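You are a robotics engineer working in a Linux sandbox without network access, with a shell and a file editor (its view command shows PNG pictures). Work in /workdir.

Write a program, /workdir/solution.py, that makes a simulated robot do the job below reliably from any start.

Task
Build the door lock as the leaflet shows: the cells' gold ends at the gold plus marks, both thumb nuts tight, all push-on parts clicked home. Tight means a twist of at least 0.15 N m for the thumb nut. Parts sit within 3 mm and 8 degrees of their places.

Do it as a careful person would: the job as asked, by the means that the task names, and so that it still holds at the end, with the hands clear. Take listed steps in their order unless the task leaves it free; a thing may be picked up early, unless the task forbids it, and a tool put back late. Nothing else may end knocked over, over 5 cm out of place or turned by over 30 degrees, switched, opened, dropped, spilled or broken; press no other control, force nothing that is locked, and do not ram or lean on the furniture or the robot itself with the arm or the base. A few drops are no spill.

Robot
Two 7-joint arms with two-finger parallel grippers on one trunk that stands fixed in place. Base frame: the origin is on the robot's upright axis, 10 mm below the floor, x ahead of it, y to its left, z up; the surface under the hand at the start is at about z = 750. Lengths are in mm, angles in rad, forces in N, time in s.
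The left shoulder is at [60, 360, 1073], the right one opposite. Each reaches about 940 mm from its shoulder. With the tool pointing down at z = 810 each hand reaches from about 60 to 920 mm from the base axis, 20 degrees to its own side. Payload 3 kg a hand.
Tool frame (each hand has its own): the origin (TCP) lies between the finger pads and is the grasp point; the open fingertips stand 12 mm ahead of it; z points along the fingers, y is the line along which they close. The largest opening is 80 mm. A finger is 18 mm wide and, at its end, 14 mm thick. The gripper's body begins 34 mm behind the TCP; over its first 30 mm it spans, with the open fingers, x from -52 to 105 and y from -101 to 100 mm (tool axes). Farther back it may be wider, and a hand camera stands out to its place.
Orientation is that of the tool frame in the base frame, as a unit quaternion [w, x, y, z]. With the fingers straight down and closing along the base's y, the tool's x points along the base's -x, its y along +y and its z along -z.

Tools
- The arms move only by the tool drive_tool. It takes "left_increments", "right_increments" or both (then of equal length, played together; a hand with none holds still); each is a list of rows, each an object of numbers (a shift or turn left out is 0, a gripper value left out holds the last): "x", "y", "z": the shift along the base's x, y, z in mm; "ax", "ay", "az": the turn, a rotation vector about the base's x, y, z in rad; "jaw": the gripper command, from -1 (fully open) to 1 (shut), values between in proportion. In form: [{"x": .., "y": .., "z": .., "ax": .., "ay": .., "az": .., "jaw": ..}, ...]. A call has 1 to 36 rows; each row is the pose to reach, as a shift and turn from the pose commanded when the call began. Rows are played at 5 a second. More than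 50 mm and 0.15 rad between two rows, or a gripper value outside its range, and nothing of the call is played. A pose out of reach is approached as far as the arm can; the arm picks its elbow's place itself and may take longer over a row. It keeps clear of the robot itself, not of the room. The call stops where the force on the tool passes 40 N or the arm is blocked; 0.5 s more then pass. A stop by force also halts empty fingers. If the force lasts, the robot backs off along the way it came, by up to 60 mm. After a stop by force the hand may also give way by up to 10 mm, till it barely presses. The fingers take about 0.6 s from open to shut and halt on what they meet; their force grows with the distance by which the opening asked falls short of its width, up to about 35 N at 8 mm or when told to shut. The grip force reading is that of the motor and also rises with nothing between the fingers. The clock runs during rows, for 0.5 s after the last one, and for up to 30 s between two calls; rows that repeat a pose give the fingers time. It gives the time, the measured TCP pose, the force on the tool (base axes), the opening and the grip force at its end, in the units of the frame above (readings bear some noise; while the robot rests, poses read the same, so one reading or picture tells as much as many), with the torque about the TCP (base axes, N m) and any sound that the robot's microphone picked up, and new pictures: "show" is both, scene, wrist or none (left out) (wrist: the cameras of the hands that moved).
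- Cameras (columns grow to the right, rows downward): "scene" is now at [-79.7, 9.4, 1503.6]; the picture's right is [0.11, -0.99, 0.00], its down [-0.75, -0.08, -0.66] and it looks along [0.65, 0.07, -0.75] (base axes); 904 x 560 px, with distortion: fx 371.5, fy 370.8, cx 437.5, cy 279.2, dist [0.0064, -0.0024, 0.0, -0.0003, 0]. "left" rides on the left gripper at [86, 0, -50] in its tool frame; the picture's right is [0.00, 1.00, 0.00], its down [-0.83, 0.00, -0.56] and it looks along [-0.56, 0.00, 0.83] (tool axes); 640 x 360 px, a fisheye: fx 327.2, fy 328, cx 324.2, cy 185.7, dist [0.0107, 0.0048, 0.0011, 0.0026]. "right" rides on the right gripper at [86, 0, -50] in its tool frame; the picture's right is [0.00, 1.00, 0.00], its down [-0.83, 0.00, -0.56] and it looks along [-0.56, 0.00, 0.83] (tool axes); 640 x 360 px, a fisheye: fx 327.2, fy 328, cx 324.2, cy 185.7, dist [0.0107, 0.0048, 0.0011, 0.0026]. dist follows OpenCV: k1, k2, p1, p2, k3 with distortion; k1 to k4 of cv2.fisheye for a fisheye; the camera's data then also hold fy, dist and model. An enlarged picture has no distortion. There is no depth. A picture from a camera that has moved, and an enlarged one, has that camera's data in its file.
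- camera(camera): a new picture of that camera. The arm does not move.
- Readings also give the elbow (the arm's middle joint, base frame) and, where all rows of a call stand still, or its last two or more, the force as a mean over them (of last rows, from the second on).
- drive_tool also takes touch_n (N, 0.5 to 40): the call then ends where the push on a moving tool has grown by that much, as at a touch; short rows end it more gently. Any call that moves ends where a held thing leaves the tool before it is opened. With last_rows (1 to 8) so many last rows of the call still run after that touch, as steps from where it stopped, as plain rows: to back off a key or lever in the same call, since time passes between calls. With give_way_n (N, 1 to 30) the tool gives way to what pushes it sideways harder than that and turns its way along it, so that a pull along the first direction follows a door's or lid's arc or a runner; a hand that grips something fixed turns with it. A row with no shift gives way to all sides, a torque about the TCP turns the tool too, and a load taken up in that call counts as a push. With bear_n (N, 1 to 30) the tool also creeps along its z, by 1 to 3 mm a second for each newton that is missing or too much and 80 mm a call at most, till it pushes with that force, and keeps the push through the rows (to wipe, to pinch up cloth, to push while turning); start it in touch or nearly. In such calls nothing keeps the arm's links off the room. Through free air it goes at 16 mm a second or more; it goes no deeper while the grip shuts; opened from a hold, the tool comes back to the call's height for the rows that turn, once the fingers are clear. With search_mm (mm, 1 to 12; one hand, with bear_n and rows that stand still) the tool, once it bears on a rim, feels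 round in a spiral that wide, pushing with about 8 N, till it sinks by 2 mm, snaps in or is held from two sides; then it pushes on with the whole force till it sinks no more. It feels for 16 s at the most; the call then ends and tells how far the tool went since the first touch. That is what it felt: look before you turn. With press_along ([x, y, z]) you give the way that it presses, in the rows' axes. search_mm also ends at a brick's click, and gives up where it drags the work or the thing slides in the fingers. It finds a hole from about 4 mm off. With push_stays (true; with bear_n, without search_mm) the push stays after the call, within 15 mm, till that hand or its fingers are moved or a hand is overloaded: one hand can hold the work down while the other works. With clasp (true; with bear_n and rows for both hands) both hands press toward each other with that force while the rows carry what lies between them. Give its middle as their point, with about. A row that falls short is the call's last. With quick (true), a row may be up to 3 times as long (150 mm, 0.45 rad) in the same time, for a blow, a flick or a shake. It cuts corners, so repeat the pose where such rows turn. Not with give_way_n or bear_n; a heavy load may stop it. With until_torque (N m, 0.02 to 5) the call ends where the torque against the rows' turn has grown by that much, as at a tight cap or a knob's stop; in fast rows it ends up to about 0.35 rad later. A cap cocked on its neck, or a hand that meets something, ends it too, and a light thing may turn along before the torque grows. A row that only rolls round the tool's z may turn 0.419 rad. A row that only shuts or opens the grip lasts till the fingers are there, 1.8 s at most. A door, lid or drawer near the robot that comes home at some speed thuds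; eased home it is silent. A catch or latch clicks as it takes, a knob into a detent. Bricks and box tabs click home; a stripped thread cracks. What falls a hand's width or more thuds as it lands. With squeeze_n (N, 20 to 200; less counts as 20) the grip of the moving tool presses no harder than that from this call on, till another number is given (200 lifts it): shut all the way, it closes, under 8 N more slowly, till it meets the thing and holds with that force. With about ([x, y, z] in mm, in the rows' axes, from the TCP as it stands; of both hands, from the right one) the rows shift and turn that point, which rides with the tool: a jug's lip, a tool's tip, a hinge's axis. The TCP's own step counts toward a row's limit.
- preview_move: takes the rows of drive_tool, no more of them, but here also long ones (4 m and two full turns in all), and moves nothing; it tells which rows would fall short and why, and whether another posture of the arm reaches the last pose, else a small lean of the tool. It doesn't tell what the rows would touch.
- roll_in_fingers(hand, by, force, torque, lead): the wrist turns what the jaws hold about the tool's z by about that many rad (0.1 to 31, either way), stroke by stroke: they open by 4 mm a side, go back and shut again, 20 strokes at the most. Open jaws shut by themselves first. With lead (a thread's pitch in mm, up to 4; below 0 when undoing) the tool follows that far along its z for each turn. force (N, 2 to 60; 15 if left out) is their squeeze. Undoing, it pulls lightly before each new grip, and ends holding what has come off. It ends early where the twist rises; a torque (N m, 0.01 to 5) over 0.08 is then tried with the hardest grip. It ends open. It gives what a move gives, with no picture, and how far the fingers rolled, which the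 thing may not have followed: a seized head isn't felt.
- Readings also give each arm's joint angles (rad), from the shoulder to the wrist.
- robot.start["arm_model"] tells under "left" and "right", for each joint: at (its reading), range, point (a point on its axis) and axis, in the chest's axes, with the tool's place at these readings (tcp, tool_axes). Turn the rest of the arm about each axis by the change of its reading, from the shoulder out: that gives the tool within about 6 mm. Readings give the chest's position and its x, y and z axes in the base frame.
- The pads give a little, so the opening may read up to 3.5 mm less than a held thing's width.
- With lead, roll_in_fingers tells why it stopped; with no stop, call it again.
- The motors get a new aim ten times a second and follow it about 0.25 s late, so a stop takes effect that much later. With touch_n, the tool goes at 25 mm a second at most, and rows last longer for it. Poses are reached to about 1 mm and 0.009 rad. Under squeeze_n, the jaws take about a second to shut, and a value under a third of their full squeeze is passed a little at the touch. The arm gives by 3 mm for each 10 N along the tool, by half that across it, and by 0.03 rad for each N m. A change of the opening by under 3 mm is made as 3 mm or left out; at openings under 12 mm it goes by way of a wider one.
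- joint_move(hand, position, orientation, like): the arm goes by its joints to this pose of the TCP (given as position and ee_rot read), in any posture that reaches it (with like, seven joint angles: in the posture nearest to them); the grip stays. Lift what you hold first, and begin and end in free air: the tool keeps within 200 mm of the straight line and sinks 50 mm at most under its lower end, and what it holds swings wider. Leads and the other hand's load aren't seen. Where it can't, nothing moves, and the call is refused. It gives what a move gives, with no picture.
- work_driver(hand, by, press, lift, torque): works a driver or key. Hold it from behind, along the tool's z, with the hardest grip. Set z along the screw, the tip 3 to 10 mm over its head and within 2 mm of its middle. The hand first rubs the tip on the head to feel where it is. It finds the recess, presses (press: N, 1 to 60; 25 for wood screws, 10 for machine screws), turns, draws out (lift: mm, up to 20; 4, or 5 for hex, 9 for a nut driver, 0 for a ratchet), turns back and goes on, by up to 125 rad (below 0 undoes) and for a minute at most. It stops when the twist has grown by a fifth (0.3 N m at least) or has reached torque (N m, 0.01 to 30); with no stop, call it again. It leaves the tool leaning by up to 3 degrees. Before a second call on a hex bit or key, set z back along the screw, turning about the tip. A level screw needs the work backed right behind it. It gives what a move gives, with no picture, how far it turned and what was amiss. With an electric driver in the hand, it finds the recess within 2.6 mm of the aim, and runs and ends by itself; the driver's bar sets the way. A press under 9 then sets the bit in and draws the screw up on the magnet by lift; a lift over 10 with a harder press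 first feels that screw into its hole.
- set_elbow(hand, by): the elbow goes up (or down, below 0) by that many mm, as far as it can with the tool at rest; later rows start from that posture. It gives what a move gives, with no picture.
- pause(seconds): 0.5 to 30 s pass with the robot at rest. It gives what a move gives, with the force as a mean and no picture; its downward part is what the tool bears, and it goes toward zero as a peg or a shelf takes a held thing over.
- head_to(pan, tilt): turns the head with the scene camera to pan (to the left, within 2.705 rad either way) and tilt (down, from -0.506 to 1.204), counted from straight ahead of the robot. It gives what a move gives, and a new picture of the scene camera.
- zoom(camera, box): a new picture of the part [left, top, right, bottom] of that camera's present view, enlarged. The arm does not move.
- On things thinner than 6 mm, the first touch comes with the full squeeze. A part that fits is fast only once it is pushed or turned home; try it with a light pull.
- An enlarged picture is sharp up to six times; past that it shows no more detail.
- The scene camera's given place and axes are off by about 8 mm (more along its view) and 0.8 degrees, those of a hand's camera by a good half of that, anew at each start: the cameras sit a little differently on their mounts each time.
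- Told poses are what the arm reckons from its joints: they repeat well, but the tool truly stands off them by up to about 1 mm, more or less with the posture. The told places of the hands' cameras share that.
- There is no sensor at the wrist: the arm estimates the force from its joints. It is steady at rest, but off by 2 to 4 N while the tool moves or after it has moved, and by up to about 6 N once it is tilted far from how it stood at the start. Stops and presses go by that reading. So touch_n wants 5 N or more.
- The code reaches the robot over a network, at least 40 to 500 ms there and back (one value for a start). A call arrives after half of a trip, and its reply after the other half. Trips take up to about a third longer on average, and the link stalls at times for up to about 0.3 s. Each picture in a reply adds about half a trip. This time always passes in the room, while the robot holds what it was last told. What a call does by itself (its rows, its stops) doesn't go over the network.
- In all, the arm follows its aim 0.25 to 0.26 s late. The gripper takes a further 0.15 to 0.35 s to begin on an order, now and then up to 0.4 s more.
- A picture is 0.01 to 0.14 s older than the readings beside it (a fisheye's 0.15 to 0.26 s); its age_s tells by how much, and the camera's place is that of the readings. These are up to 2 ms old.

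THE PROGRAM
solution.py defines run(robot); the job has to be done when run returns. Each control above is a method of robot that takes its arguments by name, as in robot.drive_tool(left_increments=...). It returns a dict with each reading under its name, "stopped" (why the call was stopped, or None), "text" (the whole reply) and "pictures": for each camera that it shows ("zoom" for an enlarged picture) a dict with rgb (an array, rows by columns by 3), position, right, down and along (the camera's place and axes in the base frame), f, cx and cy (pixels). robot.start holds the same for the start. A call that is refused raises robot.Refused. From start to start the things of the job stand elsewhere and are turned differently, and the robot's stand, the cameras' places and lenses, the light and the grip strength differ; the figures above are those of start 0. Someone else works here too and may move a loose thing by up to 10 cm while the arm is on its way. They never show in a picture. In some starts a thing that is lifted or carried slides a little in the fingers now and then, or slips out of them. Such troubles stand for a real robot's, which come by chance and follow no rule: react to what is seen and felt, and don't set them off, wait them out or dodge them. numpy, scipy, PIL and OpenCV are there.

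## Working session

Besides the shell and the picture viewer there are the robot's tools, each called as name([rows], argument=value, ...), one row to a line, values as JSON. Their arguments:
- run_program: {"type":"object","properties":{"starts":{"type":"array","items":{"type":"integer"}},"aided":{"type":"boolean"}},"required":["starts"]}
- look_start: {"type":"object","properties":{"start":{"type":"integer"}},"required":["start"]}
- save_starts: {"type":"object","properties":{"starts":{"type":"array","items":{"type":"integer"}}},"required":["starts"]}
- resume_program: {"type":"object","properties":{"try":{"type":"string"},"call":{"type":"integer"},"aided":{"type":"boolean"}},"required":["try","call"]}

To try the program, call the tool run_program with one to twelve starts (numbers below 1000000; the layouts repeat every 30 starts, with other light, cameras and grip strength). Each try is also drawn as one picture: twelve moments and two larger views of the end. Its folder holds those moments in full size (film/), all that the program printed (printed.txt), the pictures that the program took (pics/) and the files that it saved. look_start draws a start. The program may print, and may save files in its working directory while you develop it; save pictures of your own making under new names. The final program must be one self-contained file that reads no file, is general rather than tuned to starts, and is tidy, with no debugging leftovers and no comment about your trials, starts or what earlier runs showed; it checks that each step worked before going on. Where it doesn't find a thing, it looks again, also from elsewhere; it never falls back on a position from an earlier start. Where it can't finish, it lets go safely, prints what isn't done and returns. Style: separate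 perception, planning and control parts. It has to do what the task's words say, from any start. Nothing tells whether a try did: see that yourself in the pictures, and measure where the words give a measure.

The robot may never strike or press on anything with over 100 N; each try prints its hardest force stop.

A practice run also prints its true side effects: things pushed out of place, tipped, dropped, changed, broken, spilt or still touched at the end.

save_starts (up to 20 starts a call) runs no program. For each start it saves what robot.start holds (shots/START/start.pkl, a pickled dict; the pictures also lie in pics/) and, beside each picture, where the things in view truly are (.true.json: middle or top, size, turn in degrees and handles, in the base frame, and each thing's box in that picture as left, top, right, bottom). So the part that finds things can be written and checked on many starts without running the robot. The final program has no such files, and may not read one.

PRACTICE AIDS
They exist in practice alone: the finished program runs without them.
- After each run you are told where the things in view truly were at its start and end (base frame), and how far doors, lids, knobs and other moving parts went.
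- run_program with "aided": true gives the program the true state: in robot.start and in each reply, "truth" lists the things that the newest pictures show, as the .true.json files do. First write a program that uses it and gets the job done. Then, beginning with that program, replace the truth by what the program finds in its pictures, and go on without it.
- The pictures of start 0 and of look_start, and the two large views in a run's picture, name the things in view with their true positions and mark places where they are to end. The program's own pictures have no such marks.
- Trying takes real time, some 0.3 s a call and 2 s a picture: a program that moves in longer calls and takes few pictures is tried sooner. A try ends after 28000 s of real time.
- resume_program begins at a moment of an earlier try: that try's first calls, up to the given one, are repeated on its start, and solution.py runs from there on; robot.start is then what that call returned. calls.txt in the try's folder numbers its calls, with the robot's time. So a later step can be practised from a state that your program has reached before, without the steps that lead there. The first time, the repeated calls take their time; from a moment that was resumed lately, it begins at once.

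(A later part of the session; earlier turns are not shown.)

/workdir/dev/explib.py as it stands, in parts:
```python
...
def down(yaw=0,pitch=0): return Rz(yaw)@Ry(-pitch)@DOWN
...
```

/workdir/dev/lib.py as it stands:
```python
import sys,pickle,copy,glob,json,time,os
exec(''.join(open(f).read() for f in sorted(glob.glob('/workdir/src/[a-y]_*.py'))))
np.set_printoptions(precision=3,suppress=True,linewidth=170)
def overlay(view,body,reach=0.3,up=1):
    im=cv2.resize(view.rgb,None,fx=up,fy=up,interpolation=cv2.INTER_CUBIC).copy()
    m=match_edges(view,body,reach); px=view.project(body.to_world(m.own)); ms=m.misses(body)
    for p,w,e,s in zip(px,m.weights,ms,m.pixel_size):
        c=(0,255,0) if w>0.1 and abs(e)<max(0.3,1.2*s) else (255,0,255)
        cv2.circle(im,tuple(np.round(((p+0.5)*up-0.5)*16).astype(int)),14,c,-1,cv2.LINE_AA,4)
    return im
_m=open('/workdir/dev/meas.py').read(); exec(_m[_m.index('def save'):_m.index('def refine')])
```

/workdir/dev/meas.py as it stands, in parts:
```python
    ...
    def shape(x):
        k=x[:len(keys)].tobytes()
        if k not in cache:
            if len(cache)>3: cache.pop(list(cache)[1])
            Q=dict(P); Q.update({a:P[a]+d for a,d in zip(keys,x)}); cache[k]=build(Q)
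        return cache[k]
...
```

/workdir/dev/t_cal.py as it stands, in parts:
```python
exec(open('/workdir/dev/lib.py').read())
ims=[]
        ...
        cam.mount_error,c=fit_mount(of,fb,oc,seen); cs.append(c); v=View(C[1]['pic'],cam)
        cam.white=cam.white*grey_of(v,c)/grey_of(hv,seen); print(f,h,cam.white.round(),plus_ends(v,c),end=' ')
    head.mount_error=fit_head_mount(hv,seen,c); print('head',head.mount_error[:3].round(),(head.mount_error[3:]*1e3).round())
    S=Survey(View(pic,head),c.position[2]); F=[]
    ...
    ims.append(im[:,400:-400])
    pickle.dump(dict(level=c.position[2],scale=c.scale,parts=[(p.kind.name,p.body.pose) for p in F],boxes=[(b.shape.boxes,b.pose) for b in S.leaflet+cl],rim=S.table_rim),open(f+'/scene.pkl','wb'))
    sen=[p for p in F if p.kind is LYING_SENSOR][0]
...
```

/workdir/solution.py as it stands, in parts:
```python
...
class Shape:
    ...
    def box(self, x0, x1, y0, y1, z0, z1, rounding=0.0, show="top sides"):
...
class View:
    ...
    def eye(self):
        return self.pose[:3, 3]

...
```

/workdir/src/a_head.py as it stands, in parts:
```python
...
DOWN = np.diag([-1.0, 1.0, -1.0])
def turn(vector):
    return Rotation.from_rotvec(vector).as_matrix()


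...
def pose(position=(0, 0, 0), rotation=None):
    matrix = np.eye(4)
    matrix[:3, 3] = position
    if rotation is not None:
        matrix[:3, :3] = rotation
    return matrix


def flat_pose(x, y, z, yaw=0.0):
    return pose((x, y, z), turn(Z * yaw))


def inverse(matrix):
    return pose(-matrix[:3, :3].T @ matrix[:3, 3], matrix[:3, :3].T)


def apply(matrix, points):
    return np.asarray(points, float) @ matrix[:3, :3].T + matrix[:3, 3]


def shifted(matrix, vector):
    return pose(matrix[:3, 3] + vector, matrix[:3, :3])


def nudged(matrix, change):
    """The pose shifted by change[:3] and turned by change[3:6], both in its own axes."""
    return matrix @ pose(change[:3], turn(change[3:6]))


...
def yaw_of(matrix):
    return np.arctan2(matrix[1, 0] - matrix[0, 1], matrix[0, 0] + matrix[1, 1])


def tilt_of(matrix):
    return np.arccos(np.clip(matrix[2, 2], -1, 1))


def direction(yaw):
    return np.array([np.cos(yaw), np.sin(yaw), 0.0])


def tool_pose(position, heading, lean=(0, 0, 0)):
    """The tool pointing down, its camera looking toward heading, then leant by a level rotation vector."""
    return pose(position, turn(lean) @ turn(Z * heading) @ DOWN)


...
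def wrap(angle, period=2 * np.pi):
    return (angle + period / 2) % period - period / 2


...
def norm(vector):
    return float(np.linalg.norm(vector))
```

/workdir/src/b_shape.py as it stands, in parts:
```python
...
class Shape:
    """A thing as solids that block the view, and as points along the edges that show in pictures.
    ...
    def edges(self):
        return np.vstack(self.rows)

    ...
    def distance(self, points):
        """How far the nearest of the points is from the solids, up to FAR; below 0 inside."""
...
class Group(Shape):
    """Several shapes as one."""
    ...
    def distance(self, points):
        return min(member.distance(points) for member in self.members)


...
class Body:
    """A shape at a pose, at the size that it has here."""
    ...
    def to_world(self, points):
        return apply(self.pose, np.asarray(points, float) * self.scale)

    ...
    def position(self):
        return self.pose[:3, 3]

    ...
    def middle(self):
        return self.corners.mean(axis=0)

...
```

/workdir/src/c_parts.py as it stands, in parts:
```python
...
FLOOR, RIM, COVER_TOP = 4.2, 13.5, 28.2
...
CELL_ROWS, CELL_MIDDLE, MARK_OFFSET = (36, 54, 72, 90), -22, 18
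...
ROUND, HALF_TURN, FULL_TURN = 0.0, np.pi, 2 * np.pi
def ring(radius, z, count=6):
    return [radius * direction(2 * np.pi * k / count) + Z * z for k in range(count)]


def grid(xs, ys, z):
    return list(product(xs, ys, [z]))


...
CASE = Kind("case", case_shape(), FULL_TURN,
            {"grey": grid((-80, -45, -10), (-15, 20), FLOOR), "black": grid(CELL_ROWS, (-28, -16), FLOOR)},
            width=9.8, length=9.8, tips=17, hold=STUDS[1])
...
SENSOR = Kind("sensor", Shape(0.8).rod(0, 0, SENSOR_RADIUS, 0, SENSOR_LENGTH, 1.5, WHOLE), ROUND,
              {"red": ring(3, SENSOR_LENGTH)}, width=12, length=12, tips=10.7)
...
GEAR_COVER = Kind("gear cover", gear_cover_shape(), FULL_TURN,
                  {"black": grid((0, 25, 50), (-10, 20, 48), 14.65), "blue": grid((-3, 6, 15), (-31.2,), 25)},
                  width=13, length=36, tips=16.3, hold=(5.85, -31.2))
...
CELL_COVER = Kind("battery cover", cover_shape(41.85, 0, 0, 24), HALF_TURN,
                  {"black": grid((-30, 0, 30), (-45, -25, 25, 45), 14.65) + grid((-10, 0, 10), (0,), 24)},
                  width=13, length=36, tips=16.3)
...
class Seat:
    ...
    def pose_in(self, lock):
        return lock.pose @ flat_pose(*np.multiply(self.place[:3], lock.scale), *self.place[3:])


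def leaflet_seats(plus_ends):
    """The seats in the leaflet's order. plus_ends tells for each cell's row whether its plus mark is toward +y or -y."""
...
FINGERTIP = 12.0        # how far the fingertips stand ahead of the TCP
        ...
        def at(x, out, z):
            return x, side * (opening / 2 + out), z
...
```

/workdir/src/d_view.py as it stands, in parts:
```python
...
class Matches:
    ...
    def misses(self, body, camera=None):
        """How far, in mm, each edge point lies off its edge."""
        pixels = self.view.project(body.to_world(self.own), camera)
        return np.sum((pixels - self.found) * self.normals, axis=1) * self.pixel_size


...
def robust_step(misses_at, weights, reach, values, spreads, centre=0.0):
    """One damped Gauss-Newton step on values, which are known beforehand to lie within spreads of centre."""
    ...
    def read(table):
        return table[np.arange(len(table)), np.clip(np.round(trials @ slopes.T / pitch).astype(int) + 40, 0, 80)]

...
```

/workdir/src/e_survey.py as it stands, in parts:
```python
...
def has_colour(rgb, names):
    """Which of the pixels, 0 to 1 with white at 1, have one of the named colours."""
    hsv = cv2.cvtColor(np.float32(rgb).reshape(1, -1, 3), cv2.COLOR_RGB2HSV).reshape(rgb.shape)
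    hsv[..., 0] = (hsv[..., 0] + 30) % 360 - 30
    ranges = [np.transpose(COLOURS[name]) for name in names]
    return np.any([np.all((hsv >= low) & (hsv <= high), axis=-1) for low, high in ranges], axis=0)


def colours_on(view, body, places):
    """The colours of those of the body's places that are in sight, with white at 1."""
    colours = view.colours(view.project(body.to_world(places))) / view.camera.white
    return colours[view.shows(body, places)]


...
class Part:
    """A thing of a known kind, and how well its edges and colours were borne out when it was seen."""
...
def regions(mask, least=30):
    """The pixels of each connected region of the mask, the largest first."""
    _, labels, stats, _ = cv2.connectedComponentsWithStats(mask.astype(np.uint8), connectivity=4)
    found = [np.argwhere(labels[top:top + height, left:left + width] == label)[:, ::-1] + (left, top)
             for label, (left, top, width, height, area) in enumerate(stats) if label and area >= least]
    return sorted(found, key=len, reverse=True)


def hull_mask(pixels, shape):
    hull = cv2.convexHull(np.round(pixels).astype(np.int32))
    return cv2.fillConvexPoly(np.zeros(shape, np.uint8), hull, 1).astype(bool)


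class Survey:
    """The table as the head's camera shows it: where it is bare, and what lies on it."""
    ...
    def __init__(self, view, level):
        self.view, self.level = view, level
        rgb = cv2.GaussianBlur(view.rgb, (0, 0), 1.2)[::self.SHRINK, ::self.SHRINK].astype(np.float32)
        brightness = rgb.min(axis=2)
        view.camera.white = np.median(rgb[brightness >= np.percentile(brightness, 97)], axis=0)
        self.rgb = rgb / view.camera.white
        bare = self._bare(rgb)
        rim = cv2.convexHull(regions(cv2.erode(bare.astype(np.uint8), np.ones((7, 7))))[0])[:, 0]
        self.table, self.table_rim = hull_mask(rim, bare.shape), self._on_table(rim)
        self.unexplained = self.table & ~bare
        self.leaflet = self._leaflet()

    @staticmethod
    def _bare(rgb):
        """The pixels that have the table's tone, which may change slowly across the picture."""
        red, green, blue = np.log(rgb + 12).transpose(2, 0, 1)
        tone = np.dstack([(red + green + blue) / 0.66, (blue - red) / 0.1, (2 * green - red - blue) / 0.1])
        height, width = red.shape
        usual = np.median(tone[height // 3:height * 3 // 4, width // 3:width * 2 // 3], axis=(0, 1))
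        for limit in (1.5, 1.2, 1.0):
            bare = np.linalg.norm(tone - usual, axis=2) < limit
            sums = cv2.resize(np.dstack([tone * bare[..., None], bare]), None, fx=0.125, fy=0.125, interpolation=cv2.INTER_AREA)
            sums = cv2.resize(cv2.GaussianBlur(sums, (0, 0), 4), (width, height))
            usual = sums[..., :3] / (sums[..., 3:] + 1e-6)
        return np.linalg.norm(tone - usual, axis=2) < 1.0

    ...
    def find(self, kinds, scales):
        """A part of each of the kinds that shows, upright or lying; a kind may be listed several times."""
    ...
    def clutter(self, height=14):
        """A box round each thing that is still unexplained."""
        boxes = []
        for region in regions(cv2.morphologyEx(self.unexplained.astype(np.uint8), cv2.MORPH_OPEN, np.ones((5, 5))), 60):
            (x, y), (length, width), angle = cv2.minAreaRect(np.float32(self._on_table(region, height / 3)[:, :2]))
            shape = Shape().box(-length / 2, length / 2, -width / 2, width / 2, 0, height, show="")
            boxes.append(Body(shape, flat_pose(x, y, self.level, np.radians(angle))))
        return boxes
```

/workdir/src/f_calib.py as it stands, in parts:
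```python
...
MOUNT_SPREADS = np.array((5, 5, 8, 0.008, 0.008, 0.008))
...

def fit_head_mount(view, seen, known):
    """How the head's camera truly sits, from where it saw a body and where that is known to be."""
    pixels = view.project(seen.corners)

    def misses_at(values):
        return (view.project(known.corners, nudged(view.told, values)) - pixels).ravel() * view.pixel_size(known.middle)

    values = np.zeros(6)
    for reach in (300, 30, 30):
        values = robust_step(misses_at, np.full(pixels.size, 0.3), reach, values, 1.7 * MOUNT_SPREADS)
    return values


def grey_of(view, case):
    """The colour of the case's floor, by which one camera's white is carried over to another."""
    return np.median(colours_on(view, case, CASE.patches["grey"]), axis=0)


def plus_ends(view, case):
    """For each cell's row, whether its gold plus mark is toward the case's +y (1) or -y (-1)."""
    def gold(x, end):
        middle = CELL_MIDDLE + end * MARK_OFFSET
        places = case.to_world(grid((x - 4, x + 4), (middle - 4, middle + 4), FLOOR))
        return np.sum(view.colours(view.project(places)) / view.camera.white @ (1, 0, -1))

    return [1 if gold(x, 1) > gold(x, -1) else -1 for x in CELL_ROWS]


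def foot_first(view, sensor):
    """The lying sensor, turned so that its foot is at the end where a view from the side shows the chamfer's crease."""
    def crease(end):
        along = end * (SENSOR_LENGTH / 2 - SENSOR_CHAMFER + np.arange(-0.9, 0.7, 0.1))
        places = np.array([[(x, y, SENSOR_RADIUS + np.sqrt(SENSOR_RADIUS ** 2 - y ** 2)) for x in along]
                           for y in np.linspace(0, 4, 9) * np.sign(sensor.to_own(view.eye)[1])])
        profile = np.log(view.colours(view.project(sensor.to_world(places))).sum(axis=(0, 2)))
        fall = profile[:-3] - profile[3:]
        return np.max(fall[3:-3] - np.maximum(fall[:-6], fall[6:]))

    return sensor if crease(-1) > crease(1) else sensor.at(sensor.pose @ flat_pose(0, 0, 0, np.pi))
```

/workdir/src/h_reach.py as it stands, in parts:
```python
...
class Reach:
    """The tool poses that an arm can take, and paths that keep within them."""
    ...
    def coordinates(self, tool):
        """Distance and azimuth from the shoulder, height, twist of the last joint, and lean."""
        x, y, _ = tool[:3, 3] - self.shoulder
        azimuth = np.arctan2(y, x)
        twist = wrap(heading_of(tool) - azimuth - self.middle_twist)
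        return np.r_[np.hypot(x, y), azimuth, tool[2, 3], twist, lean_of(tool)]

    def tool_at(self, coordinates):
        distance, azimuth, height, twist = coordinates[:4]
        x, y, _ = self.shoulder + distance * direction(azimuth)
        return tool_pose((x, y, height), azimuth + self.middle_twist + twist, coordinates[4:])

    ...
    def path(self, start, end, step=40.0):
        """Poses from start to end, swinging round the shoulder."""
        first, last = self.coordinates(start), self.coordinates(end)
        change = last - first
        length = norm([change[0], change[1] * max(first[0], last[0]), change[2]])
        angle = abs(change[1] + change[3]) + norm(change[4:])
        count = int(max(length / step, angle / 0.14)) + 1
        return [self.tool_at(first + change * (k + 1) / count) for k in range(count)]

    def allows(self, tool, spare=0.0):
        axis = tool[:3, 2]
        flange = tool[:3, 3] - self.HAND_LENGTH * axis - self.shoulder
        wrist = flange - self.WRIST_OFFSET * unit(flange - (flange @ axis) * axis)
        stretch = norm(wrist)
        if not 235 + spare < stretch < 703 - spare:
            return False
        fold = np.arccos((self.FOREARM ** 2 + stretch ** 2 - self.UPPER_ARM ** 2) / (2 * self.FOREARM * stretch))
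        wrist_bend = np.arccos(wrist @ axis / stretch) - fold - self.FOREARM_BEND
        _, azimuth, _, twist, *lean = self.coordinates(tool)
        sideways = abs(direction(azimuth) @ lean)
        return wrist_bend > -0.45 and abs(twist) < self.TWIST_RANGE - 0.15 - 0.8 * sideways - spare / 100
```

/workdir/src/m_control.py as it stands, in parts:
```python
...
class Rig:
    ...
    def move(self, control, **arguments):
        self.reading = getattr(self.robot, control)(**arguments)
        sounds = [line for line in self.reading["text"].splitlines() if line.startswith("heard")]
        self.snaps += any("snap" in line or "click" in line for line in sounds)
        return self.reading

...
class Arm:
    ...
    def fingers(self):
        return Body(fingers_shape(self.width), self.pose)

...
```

View /tmp/5.png

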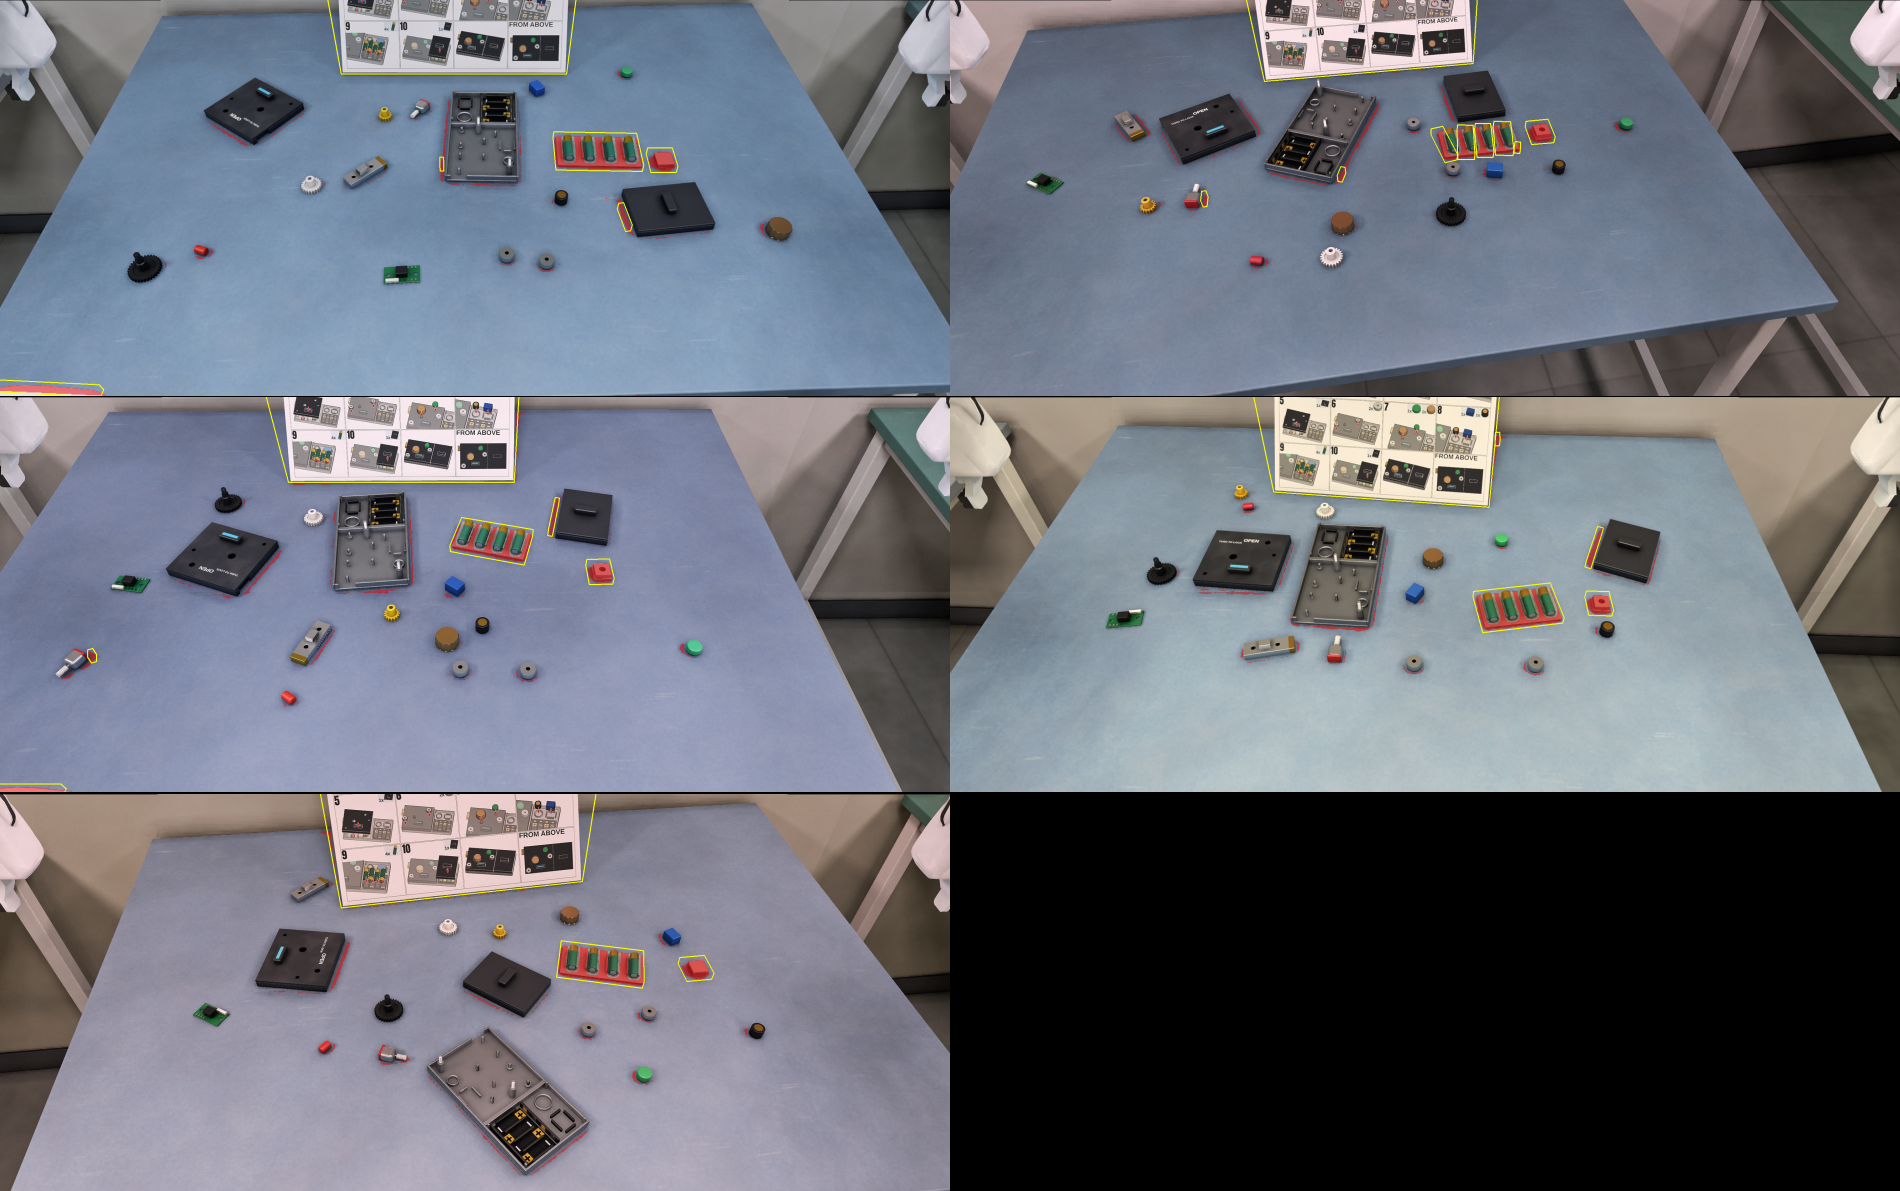

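```bash
cd /workdir && python - <<'E'
def sub(path, old, new):
    s=open(path).read(); assert old in s, (path, old); open(path,'w').write(s.replace(old,new,1))
p='src/e_survey.py'
sub(p,'''        bare = self._bare(rgb)
''','''        contrast = self._contrast(rgb)
        bare = np.linalg.norm(contrast, axis=2) < 1
        self.shadow = (contrast[..., 0] < 0) & (np.linalg.norm(contrast * (0.25, 0.6, 0.6), axis=2) < 1)
''')
sub(p,'''    def _bare(rgb):
        """The pixels that have the table's tone, which may change slowly across the picture."""''','''    def _contrast(rgb):
        """How each pixel differs in brightness and tint from the table, whose tone changes slowly across the picture."""''')
sub(p,'return np.linalg.norm(tone - usual, axis=2) < 1.0','return tone - usual')
sub(p,'''        boxes = []
        for region in regions(cv2.morphologyEx(self.unexplained.astype(np.uint8), cv2.MORPH_OPEN, np.ones((5, 5))), 60):''','''        boxes, mask = [], np.uint8(self.unexplained & ~self.shadow)
        for region in regions(cv2.morphologyEx(mask, cv2.MORPH_OPEN, np.ones((5, 5))), 60):''')
p='src/f_calib.py'
s=open(p).read()
i=s.index('def fit_head_mount'); j=s.index('def grey_of')
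s=s[:i]+'''def fit_head_mount(on_case, case):
    """How the head's camera truly sits, from its matches on the case, whose place is known."""
    values = np.zeros(6)
    for reach in (100, 30, 3, 1, 1):
        values = robust_step(lambda error: on_case.misses(case, nudged(on_case.view.told, error)),
                             0.1 * on_case.weights, reach, values, 1.7 * MOUNT_SPREADS)
    return values


'''+s[j:]
i=s.index('def plus_ends'); j=s.index('def foot_first')
s=s[:i]+'''def plus_ends(views, case):
    """For each cell's row, whether its gold plus mark is toward the case's +y (1) or -y (-1)."""
    def gold(x, end):
        places = np.add(grid(range(-6, 7), range(-5, 6), FLOOR), (x, CELL_MIDDLE + end * MARK_OFFSET, 0))
        return np.sum(has_colour(np.vstack([np.zeros(3), *(colours_on(view, case, places) for view in views)]), ["gold"]))

    return [1 if gold(x, 1) > gold(x, -1) else -1 for x in CELL_ROWS]


'''+s[j:]
open(p,'w').write(s)
E
cat > src/g_scene.py <<'E'

class Scene:
    """What is known of the table: the lock as far as it is built, the loose parts, and all else that stands there."""

    def __init__(self):
        self.level, self.scale = 750.0, None
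        self.lock = None
        self.seats, self.filled = [], {}        # filled holds the yaw in the case of each seated part
        self.loose, self.clutter, self.leaflet, self.table_rim = [], [], [], None

    def lock_kind(self):
        """The case together with the parts in it."""
        members, patches = [], {}
        placed = [(seat.kind, flat_pose(*seat.place[:3], yaw)) for seat, yaw in self.filled.items()]
        for kind, frame in [(CASE, np.eye(4))] + placed:
            members.append(kind.shape.placed(frame))
            for name in CASE.patches:
                patches.setdefault(name, []).extend(apply(frame, np.reshape(kind.patches.get(name, []), (-1, 3))))
        return replace(CASE, shape=Group(members), patches=patches)

    def fill(self, seat, yaw):
        """Notes that the seat holds its part at that yaw, or with None that it is empty."""
        self.filled = {s: angle for s, angle in {**self.filled, seat: yaw}.items() if angle is not None}
        self.lock.kind = self.lock_kind()
        self.lock.body = replace(self.lock.body, shape=self.lock.kind.shape)

    def seated(self, seat):
        """The body of the part that fills the seat."""
        lock = self.lock.body
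        place = flat_pose(*np.multiply(seat.place[:3], lock.scale), self.filled[seat])
        return Body(seat.kind.shape, lock.pose @ place, lock.scale)

    def take_in(self, view):
        """Finds everything anew in a view of the whole table. Returns whether the lock showed."""
        survey = Survey(view, self.level)
        scales = [self.scale] if self.scale else (0.92, 0.96, 1, 1.04, 1.08)
        locks = survey.find([self.lock_kind()], scales)
        wanted = [seat.kind for seat in self.seats if seat not in self.filled]
        covers = [kind for kind in wanted if kind in (GEAR_COVER, CELL_COVER)]
        self.loose = survey.find(covers, scales) + survey.find([kind for kind in wanted if kind not in covers], scales)
        self.clutter, self.leaflet, self.table_rim = survey.clutter(), survey.leaflet, survey.table_rim
        self.lock = locks[0] if locks else self.lock
        return bool(locks)

    def parts_for(self, seat):
        return [part for part in self.loose if seat.kind in (part.kind, part.kind.upright)]

    def bodies(self, but=None):
        return [part.body for part in [self.lock] + self.loose if part is not but] + self.clutter + self.leaflet

    def around(self, part):
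        """The bodies that a hand at the part has to mind; what the part rests on is below the fingers."""
        outline = part.body.to_world(part.body.shape.edges[:, :3])
        return [body for body in self.bodies() if body not in self.clutter or body.distance(outline) > 5]

E
cat >> src/h_reach.py <<'E'

@lru_cache
def hand_points(opening):
    """Points on the hand's surface, in the tool's frame."""
    points = []
    for z in (FINGERTIP, 8, 3, -3, -10, -18, -26):
        thickness, half_width = 14.2 + 0.27 * (FINGERTIP - z), 8.8 + 0.04 * (FINGERTIP - z)
        ys = opening / 2 + np.linspace(0, thickness, 6)
        points += grid(np.linspace(-half_width, half_width, 7), np.r_[ys, -ys], z)
    for x0, x1, half_width, zs in ((-32, 32, 101, (-34, -70, -105)), (40, 105, 25, (-36, -80)),
                                   (-52, -40, 30, (-58, -100)), (-55, 55, 55, (-130, -260))):
        for z in zs:
            points += grid(np.linspace(x0, x1, 6), np.linspace(-half_width, half_width, half_width // 6), z)
    return np.array(points)


class Floorplan:
    """The table from above: how far each place is from the nearest thing or from the table's edge."""
    PITCH, CORNER, SIZE = 4.0, (100, -800), (400, 230)

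    def __init__(self, table_rim, bodies):
        free = hull_mask(self._cells(table_rim), self.SIZE)
        for body in bodies:
            free &= ~hull_mask(self._cells(body.corners), self.SIZE)
        self.room = cv2.distanceTransform(np.pad(np.uint8(free)[1:-1, 1:-1], 1), cv2.DIST_L2, 5) * self.PITCH

    def _cells(self, points):
        return (points[..., :2] - self.CORNER) / self.PITCH

    def room_at(self, points):
        cells = np.clip(np.round(self._cells(points)).astype(int), 0, np.subtract(self.SIZE[::-1], 1))
        return self.room[cells[..., 1], cells[..., 0]]


@dataclass(eq=False)
class Grip:
    pose: np.ndarray        # of the tool, in the part's frame
    width: float


def grips_of(part, leans=(0.0,)):
    """The ways to take the part, with the hand leaning by each of these angles about the line along which it closes."""
    kind, scale = part.kind, part.body.scale
    count = 24 if kind.symmetry == ROUND or kind.width == kind.length else 4
    for k, lean in product(range(count), leans):
        width = (kind.length if k % 2 else kind.width) * scale
        height = kind.tips * scale + 5 * np.cos(lean) + 8.8 * abs(np.sin(lean))
        pivot = tool_pose((*np.multiply(kind.hold, scale), height), FULL_TURN * k / count)
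        if width:
            yield Grip(nudged(pivot, np.r_[0, 0, 0, Y * lean]) @ pose(Z * (5 - FINGERTIP)), width)


STAND_UP_LEANS = (0.44, 0.94)      # before and after; the hand can lean no farther over the table


def stand_up_grip(part):
    """A grip near the top end of a lying rod, the hand leaning toward that end."""
    rotation = turn(Y * STAND_UP_LEANS[0]) @ turn(Z * np.pi) @ DOWN
    lowest_corner = (part.body.shape.corners[:, 0].max() * part.body.scale + 1.3, 0, 1.3)
    return Grip(pose(lowest_corner - rotation @ (8.8, 0, 12.3), rotation), part.kind.width * part.body.scale)


def stood_up(part):
    """The pose of a lying rod that has been turned nearly upright, with its foot on the origin. It drops into plumb."""
    low, high = part.body.shape.corners.min(axis=0) * part.body.scale, part.body.shape.corners.max(axis=0) * part.body.scale
    rotation, radius = turn(-Y * sum(STAND_UP_LEANS)), high[2] / 2
    return pose(Z * radius * np.cos(sum(STAND_UP_LEANS)) - rotation @ (low[0], 0, radius), rotation)


@dataclass
class Move:
    """One arm takes a part with one grip to a goal: its seat, or else a place on the table."""
    reach: Reach
    part: Part
    grip: Grip
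    goal: np.ndarray
    cost: float
    seat: Seat = None


TAKING_GAP, LEAVING_GAP = 14, 6     # by how much the fingers are wider than the part
HOVER = 55                          # the height from which a hand looks at what it is to take


class Planner:
    def __init__(self, scene, reaches):
        self.scene, self.reaches = scene, reaches
        self.strains = {}

    def clearances(self, tool, opening, bodies):
        points = apply(tool, hand_points(round(opening)))
        near = [body for body in bodies if norm((body.middle - tool[:3, 3])[:2]) < body.radius + 220]
        return np.array([min(points[:, 2].min() - self.scene.level + 1, FAR)] + [body.distance(points) for body in near])

    def strain(self, reach, tool, opening, bodies):
        """How awkward a pose of the hand is: infinite where the arm falls short or the hand would hit something."""
        key = reach, round(opening), len(bodies), np.round(tool * 100).astype(int).tobytes()
        if key not in self.strains:
            self.strains[key] = np.inf
            if reach.allows(tool, spare=5) and (gaps := self.clearances(tool, opening, bodies)).min() > 0.3:
                distance, _, _, twist, *lean = reach.coordinates(tool)
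                self.strains[key] = (np.sum(4 / (gaps + 0.5) - 4 / (gaps.max() + 0.5)) + (twist / 3) ** 4 + 2 * norm(lean) +
                                     ((distance - 550) / 300) ** 2 + (0 if reach.allows(tool, spare=20) else 1))
        return self.strains[key]

    def best_move(self, part, grips, goals, seat=None):
        """The easiest move of the part with one of the grips to one of the goals, or None."""
        here, there, moves = self.scene.around(part), self.scene.bodies(but=part), []
        for reach in self.reaches:
            takes = [(self.strain(reach, part.body.pose @ grip.pose, grip.width + TAKING_GAP, here), grip) for grip in grips]
            takes = sorted((take for take in takes if take[0] < np.inf), key=lambda take: take[0])
            for (taking, grip), goal in product(takes[:8], goals):
                leaving = self.strain(reach, goal @ grip.pose, grip.width + LEAVING_GAP, there)
                if leaving < np.inf:
                    roll = reach.coordinates(goal @ grip.pose)[3] - reach.coordinates(part.body.pose @ grip.pose)[3]
                    moves.append(Move(reach, part, grip, goal, taking + leaving + 0.1 * abs(roll), seat))
        return min(moves, key=lambda move: move.cost, default=None)

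    def places(self, part, room):
        """Poses on the bare table for the part, with at least a third of that room round it; near and roomy ones first."""
        body, floorplan = part.body, Floorplan(self.scene.table_rim, self.scene.bodies(but=part))
        low, high = body.shape.corners.min(axis=0) * body.scale, body.shape.corners.max(axis=0) * body.scale
        footprint = np.array(grid(np.linspace(low[0], high[0], 9), np.linspace(low[1], high[1], 7), 0))
        points = np.array(grid(range(300, 760, 20), range(-560, 561, 20), self.scene.level))
        turns = wrap(np.arange(12) * FULL_TURN / 12)
        yaws = yaw_of(body.pose) + turns
        rooms = np.array([floorplan.room_at(points[:, None] + footprint @ turn(Z * yaw).T).min(axis=1) for yaw in yaws])
        costs = np.linalg.norm(points - body.position, axis=1) + body.radius * np.abs(turns)[:, None]
        costs += 12 * np.maximum(room - rooms, 0)
        for k, i in zip(*np.unravel_index(costs.argsort(axis=None), costs.shape)):
            if rooms[k, i] > room / 3:
                yield flat_pose(*points[i], yaws[k])

    def seating_move(self, part, seat):
        repeat = seat.kind.repeat or FULL_TURN / 24
        place = seat.pose_in(self.scene.lock.body)
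        goals = [place @ flat_pose(0, 0, 0, k * repeat) for k in range(round(FULL_TURN / repeat))]
        return self.best_move(part, list(grips_of(part)), goals, seat)

    def stand_up_move(self, part):
        grips, tilted = [stand_up_grip(part)], stood_up(part)
        if self.best_move(part, grips, [part.body.pose]):
            moves = (self.best_move(part, grips, [place @ tilted]) for place in islice(self.places(part, 70), 0, 6000, 5)
                     if any(reach.spans(place[:3, 3]) for reach in self.reaches))
            return min(islice(filter(None, moves), 20), key=lambda move: move.cost, default=None)

    def table_move(self, part, room, suits):
        """A move of the part to the nearest place on the table that suits, or None."""
        grips = list(grips_of(part, (0, -0.25, 0.25, -0.45, -0.7)))
        if self.best_move(part, grips, [part.body.pose]):
            for place in self.places(part, room):
                if suits(place) and (move := self.best_move(part, grips, [place])):
                    return move

    def next_move(self, part, seat):
        """The move that takes the part to its seat, or else to where that becomes possible."""
        def onward():
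            return self.stand_up_move(part) if part.kind.upright else self.seating_move(part, seat)

        def suits(place):
            if not any(reach.spans(place[:3, 3]) for reach in self.reaches):
                return False
            body, part.body = part.body, part.body.at(place)
            move, part.body = onward(), body
            return move is not None

        return onward() or self.table_move(part, 60, suits)

    def lock_move(self):
        """A move of the lock to where both arms can work on it, or failing that one of them; None if it is there."""
        lock = self.scene.lock
        for enough in (all, any):
            def suits(place):
                corners = lock.body.at(place).corners
                surroundings = (corners[:, None] + ring(100, 20, 16)).reshape(-1, 3)
                return (enough(reach.spans(corners) for reach in self.reaches) and
                        all(wall.distance(surroundings) >= FAR for wall in self.scene.leaflet))

            if suits(lock.body.pose):
                return None
            if move := self.table_move(lock, 45, suits):
                return move

    def viewpoint(self, reach, point, height, headings=None):
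        """The easiest pose from which the hand looks at the point from that height, with its strain."""
        azimuth = reach.azimuth(point)
        headings = azimuth + np.array([0, -0.8, 0.8]) if headings is None else headings
        tools = [tool_pose(point, heading, lean * direction(azimuth - np.pi / 2)) @ pose((0.675 * height - 52, 0, -height))
                 for heading in headings for lean in (0, 0.2, 0.4, 0.6)]
        return min(((self.strain(reach, tool, 80, self.scene.bodies()), tool) for tool in tools), key=lambda pair: pair[0])

    def route(self, reach, start, end, height):
        """Way points from start to end: up to that height, across and clear of the leaflet, and down."""
        ends = [shifted(tool, Z * max(height - tool[2, 3], 0)) for tool in (start, end)]
        options = []
        for limit in (1000, 740, 680, 620, 560, 500):
            drawn_in = [reach.tool_at(np.r_[min(where[0], limit), where[1:]]) for where in map(reach.coordinates, ends)]
            points = [ends[0], *drawn_in, ends[1]]
            faults = sum((not reach.allows(tool, -5)) + 5 * np.sum(FAR - self.clearances(tool, 80, self.scene.leaflet)[1:])
                         for a, b in zip(points, points[1:]) for tool in reach.path(a, b))
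            options.append((faults, points + [end]))
            if not faults:
                break
        return min(options, key=lambda option: option[0])[1]

    def carrying_height(self, reach, start, end, part):
        """How high the part's underside has to be to pass over what stands between start and end."""
        track = np.array([tool[:2, 3] for tool in [start] + reach.path(start, end, 20)])
        below = [body for body in self.scene.bodies(but=part) if body not in self.scene.leaflet and
                 np.linalg.norm(track - body.middle[:2], axis=1).min() < body.radius + 1.4 * part.body.radius + 30]
        return max([self.scene.level + 12] + [body.corners[:, 2].max() for body in below]) + 6 + 0.1 * part.body.radius

E
python - <<'E'
def sub(path, old, new):
    s=open(path).read(); assert old in s, (path, old); open(path,'w').write(s.replace(old,new,1))
p='/workdir/src/h_reach.py'
sub(p,'''    def allows(self''','''    def spans(self, points):
        """Whether the upright hand gets to all these points on the table with ease."""
        distances = np.linalg.norm((points - self.shoulder)[..., :2], axis=-1)
        return np.all((distances > 360) & (distances < 755))

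    def allows(self''')
sub(p,'count = int(max(length / step, angle / 0.14)) + 1','count = int(max(length / step, angle / 0.14) + 0.999)')
E
cat > dev/t_plan.py <<'E'
exec(open('/workdir/dev/lib.py').read())
KN={k.name:k for k in globals().copy().values() if isinstance(k,Kind)}
for f in sys.argv[1:]:
    D=pickle.load(open(f+'/scene.pkl','rb')); S=Scene(); S.level,S.scale,S.table_rim=D['level'],D['scale'],D['rim']; S.seats=leaflet_seats([1,-1,1,-1])
    P=[Part(KN[n],Body(KN[n].shape,p,S.scale)) for n,p in D['parts']]; S.lock,S.loose=P[0],P[1:]
    B=[Body(Shape().box(*b[0],show=''),p) for b,p in D['boxes']]; S.leaflet,S.clutter=B[:1],B[1:]
    R=[Reach(1),Reach(-1)]; out=[]
    def say(m,t): out.append(f"{m.part.kind.name[:6]}:{'LR'[R.index(m.reach)]}{m.cost:.0f}"+('' if m.seat else f"[lean {tilt_of(m.grip.pose@pose(rotation=DOWN)):.2f} {m.part.body.position[:2].round()}->{m.goal[:2,3].round()}]")+(f"({time.time()-t:.0f}s)" if time.time()-t>1.5 else ''))
    t=time.time(); m=Planner(S,R).lock_move()
    if m: say(m,t); S.lock.body=S.lock.body.at(m.goal)
    for seat in S.seats:
        part=S.parts_for(seat)[0]
        for k in range(4):
            t=time.time(); m=Planner(S,R).next_move(part,seat)
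            if m is None: out.append('FAIL '+part.kind.name+str(part.body.position.round())); break
            say(m,t)
            if m.seat: break
            if tilt_of(m.goal)>0.5: part.kind=part.kind.upright; part.body=Body(SENSOR.shape,flat_pose(*m.goal[:2,3],S.level),S.scale)
            else: part.body=part.body.at(m.goal)
        S.loose.remove(part); S.fill(seat,yaw_of(inverse(S.lock.body.pose)@seat.pose_in(S.lock.body)))
    print(f[-7:],' '.join(out))
E
sed -i 's|head.mount_error=fit_head_mount(hv,seen,c);|head.mount_error=fit_head_mount(lock_on(hv.around(seen.middle,200),c,40),c);|; s|plus_ends(v,c)|plus_ends([v,View(C[0]["pic"],cam)],c)|' dev/t_cal.py
export OMP_NUM_THREADS=1; (python dev/t_cal.py runs/023_start[0-4] > /tmp/c1.txt 2>&1 & python dev/t_cal.py runs/023_start[5-9] > /tmp/c2.txt 2>&1; wait); cat /tmp/c1.txt /tmp/c2.txt | sed 's/runs.023_//g; s/\[1, -1, 1, -1\]/ok/g' | grep -v sensor | sed 's/.*head/head/'; grep -c "\[1, -1, 1, -1\].*\[1, -1, 1, -1\]" /tmp/c?.txt
(python dev/t_plan.py runs/023_start[0-4] > /tmp/c1.txt 2>&1 & python dev/t_plan.py runs/023_start[5-9] > /tmp/c2.txt 2>&1; wait); cat /tmp/c1.txt /tmp/c2.txt
```

```text
head [ 2. -1. -2.] [-0. -1.  0.]
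   n 20 err [1 1 0 1 0 2 1 1 1 1 1 1 1 0 1 3]
head [  1.  -2. -10.] [-6. -5. -3.]
   n 20 err [1 0 0 1 0 2 0 3 2 3 3 1 1 0 0 2]
head [-3. -5.  6.] [-15.   8.   5.]
   n 20 err [1 1 1 0 2 1 1 2 2 2 2 1 0 0 1 0]
head [-0. -5. -8.] [ 2. -7.  9.]
   n 20 err [0 3 4 4 2 3 2 2 3 3 4 4 3 1 2 3]
head [ -3.   0. -13.] [  2. -10.  -4.]
   n 20 err [1 1 5 1 0 4 4 2 2 2 2 1 2 1 2 2]
head [  8.   2. -18.] [ -3. -11.  -6.]
   n 20 err [0 1 2 1 0 2 2 2 3 2 3 1 1 1 2 3]
head [3. 1. 2.] [-1.  1.  7.]
   n 20 err [1 0 1 1 1 1 1 2 2 2 2 1 1 1 1 1]
head [-4.  5.  0.] [-8. -3. -7.]
   n 20 err [1 1 2 1 1 3 2 3 2 2 2 4 1 1 2 2]
head [ -4. -18.  12.] [-9. -5.  8.]
   n 19 err [ 0 11  9  1  5 11 10  9 10 10  9 10  4 11 11  5]
head [ -6. -10.   4.] [ 5.  2. -0.]
   n 20 err [1 3 2 1 2 3 2 2 2 2 2 2 2 1 0 2]
/tmp/c1.txt:5
/tmp/c2.txt:5
Still running in the background as job /tmp/bash_jobs.1000/305d4615c152 (pid 2341).
```

```bash
kill -- -$(cat /tmp/bash_jobs.1000/305d4615c152/pid); cd /workdir; export OMP_NUM_THREADS=1; sed -i 's|^for f in sys.argv\[1:\]:|import signal\ndef boom(*a): raise TimeoutError\nsignal.signal(signal.SIGALRM,boom)\nfor f in sys.argv[1:]:|; s|            t=time.time(); m=Planner(S,R).next_move(part,seat)|            t=time.time(); signal.alarm(15)\n            try: m=Planner(S,R).next_move(part,seat)\n            except TimeoutError: m=None; out.append("TIMEOUT")\n            signal.alarm(0)|' dev/t_plan.py; (timeout 250 python -u dev/t_plan.py runs/023_start[0-1] > /tmp/c1.txt 2>&1 & timeout 250 python -u dev/t_plan.py runs/023_start[5-6] > /tmp/c2.txt 2>&1; wait); cat /tmp/c1.txt /tmp/c2.txt
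```

```text
_start0 case:L1[lean 0.00 [574. 105.]->[560.  80.]] circui:L4 deadbo:L3 yellow:L2 white :L2 black :L3 lying :L3[lean 0.00 [747. 346.]->[740. 340.]] lying :L6[lean 0.44 [740. 340.]->[683. 346.]] sensor:L2 motor:L3 gear c:L4[lean 0.25 [788.   1.]->[740. 180.]] gear c:L2 thumb :R2 thumb :L2 button:R3 knob:R1 relay:R3 TIMEOUT FAIL buzzer[ 480. -140.  751.] TIMEOUT FAIL cell[640. 560. 751.] TIMEOUT FAIL cell[340. 160. 751.] TIMEOUT FAIL cell[ 320. -180.  751.] TIMEOUT FAIL cell[440.  40. 751.] batter:R4
_start1 case:R1[lean 0.00 [ 714. -107.]->[460. 120.]] circui:L4 deadbo:R3 yellow:L1 white :L3[lean 0.25 [791.  28.]->[740.  40.]] white :L2 black :R1 lying :L4[lean 0.25 [835. 279.]->[740. 280.]] lying :L5[lean 0.44 [740. 280.]->[663. 346.]] sensor:L2 motor:L3 gear c:L6[lean 0.45 [850. 166.]->[740. 160.]] gear c:L2 thumb :R2 thumb :R2 button:R3 knob:R1 relay:R3 TIMEOUT FAIL buzzer[620. -60. 736.] FAIL cell[ 643. -211.  736.] FAIL cell[ 643. -279.  736.] FAIL cell[ 643. -245.  736.] FAIL cell[ 642. -313.  736.] batter:R4
_start5 case:L2[lean 0.25 [755.  -8.]->[600.  40.]] circui:L4 deadbo:L2[lean 0.00 [658. 190.]->[720. 180.]] deadbo:L3 yellow:L3 white :L1 black :L1 lying :L4[lean 0.44 [497. 408.]->[502. 408.]] sensor:L2 motor:L3[lean 0.25 [827. 105.]->[740. 100.]] motor:L4 gear c:L3[lean 0.25 [818. 408.]->[740. 400.]] gear c:L2 thumb :L2 thumb :L2 FAIL button[ 937. -285.  749.] knob:R1 FAIL relay[ 882. -108.  749.] TIMEOUT FAIL buzzer[ 700. -380.  749.] TIMEOUT FAIL cell[400. 560. 749.] TIMEOUT FAIL cell[440. 120. 749.] TIMEOUT FAIL cell[320.  60. 749.] TIMEOUT FAIL cell[620. 540. 749.] batter:R2
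_start6 case:L1[lean 0.00 [781. 172.]->[460. -60.]] circui:L4 deadbo:L4 yellow:L1 white :L1 black :R1 lying :L5[lean 0.44 [500. 241.]->[521. 268.]] sensor:L2 motor:L3 gear c:L3 thumb :R2 thumb :L5[lean 0.45 [798.  14.]->[740.  80.]] thumb :L2 button:R3 knob:L1 relay:R2 TIMEOUT FAIL buzzer[ 460. -380.  736.] FAIL cell[755. -53. 736.] FAIL cell[760. -85. 736.] FAIL cell[ 764. -118.  736.] FAIL cell[ 769. -150.  736.] FAIL battery cover[877. -97. 736.]
```

```bash
cd /workdir; export OMP_NUM_THREADS=1; cat > /tmp/v.py <<'E'
exec(open('/workdir/dev/lib.py').read())
for sc in (0.92,):
  S=Scene(); S.seats=leaflet_seats([1,-1,1,-1]); S.lock=Part(CASE,Body(CASE.shape,np.eye(4),sc)); S.level=0
  for seat in S.seats:
    part=Part(seat.kind,Body(seat.kind.shape,seat.pose_in(S.lock.body),sc)); G=list(grips_of(part)); G=G[:len(G)//2]; P=Planner(S,[])
    print(seat.kind.name[:8],'own',[round(float(P.clearances(part.body.pose@g.pose,g.width+14,[part.body])[1]),1) for g in G[:2]],'lock',np.array([P.clearances(part.body.pose@g.pose,g.width+6,[S.lock.body])[1] for g in G]).round(1))
    S.fill(seat,(seat.place+(0,))[3])
KN={k.name:k for k in globals().copy().values() if isinstance(k,Kind)}
for f,n in (('5','button'),('5','relay'),('6','battery cover'),('6','cell')):
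    D=pickle.load(open(f'/workdir/runs/023_start{f}/scene.pkl','rb')); S=Scene(); S.level,S.scale,S.table_rim=D['level'],D['scale'],D['rim']
    P=[Part(KN[n],Body(KN[n].shape,p,S.scale)) for n,p in D['parts']]; S.lock,S.loose=P[0],P[1:]
    B=[Body(Shape().box(*b[0],show=''),p) for b,p in D['boxes']]; S.leaflet,S.clutter=B[:1],B[1:]
    part=[p for p in P if p.kind.name==n][0]; R=Reach(-1); Pl=Planner(S,[R]); print(n,part.body.position,S.leaflet[0].corners[[0,2],:2].round().tolist())
    for lean in (0,-.25,.25,-.45,-.7):
        o=[]
        for g in grips_of(part,[lean]):
            T=part.body.pose@g.pose
            if R.allows(T,5): c=Pl.clearances(T,g.width+14,S.around(part)); o.append((int(c.argmin()-len(c)),round(float(c.min()),1)))
        print('   ',lean,o)
E
python /tmp/v.py
```

```text
circuit  own [1.8, 1.2] lock [1.6 0.6]
deadbolt own [2.0, 1.5] lock [ 2.5 -0.2]
yellow g own [6.8, 6.8] lock [-2.1  0.6 -0.2 -0.2 -0.2  1.1  2.5  2.5  2.5 -1.  -1.5 -0.6]
white ge own [5.7, 5.7] lock [ 1.9 -2.9 -5.5 -5.1 -5.  -2.4 -3.5 -1.9 -1.9 -2.1  2.1  2.1]
black ge own [5.6, 5.6] lock [1.9 1.5 1.5 2.3 3.  2.  3.1 2.  3.  2.3 1.5 1.5]
sensor own [7.0, 7.0] lock [ 1.3  1.3  1.3  1.3 -0.9 -3.5 -3.8 -3.9 -2.2  1.3  1.3  1.3]
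motor own [6.9] lock [1.2]
gear cov own [1.5, 1.5] lock [6.4 6.7]
thumb nu own [7.0, 7.0] lock [3.7 3.7 3.7 3.7 3.7 3.7 3.7 3.7 3.6 3.7 3.7 3.7]
thumb nu own [7.0, 7.0] lock [3.7 3.7 3.7 3.7 3.7 3.7 3.7 3.7 3.7 3.7 3.7 3.7]
button own [6.9, 6.9] lock [-1.2 -4.4 -4.4 -4.4 -3.5  1.3  1.3  1.3  1.3  1.3  1.3  1.3]
knob own [7.0, 7.0] lock [-3.6 -3.6 -3.6 -3.6 -3.1  3.5  5.9  5.9  3.9  3.7  3.6  0.1]
relay own [7.0, 7.2] lock [0.2 1.6]
buzzer own [6.9, 6.9] lock [ 0.2 -0.2 -2.2 -4.9 -4.9 -4.9 -4.9 -4.9 -4.9 -4.9 -2.2  0.2]
cell own [7.5] lock [-1.4]
cell own [7.5] lock [-0.9]
cell own [7.5] lock [-0.9]
cell own [7.5] lock [-1.4]
battery  own [1.5, 1.5] lock [8.  5.9]
button [ 936.81  -285.429  749.189] [[939.0, -167.0], [938.0, -17.0]]
    0 []
    -0.25 []
    0.25 []
    -0.45 []
    -0.7 []
relay [ 882.206 -108.488  749.191] [[939.0, -167.0], [938.0, -17.0]]
    0 []
    -0.25 []
    0.25 []
    -0.45 []
    -0.7 [(-13, -12.8)]
battery cover [876.511 -97.307 736.448] [[987.0, -101.0], [968.0, 48.0]]
    0 []
    -0.25 []
    0.25 []
    -0.45 []
    -0.7 [(-17, -7.1)]
cell [754.652 -52.82  736.454] [[987.0, -101.0], [968.0, 48.0]]
    0 [(-3, 5.1), (-3, 5.1)]
    -0.25 [(-3, 5.2)]
    0.25 [(-3, 4.2)]
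    -0.45 [(-6, 1.1)]
    -0.7 [(-17, -15.8)]
```

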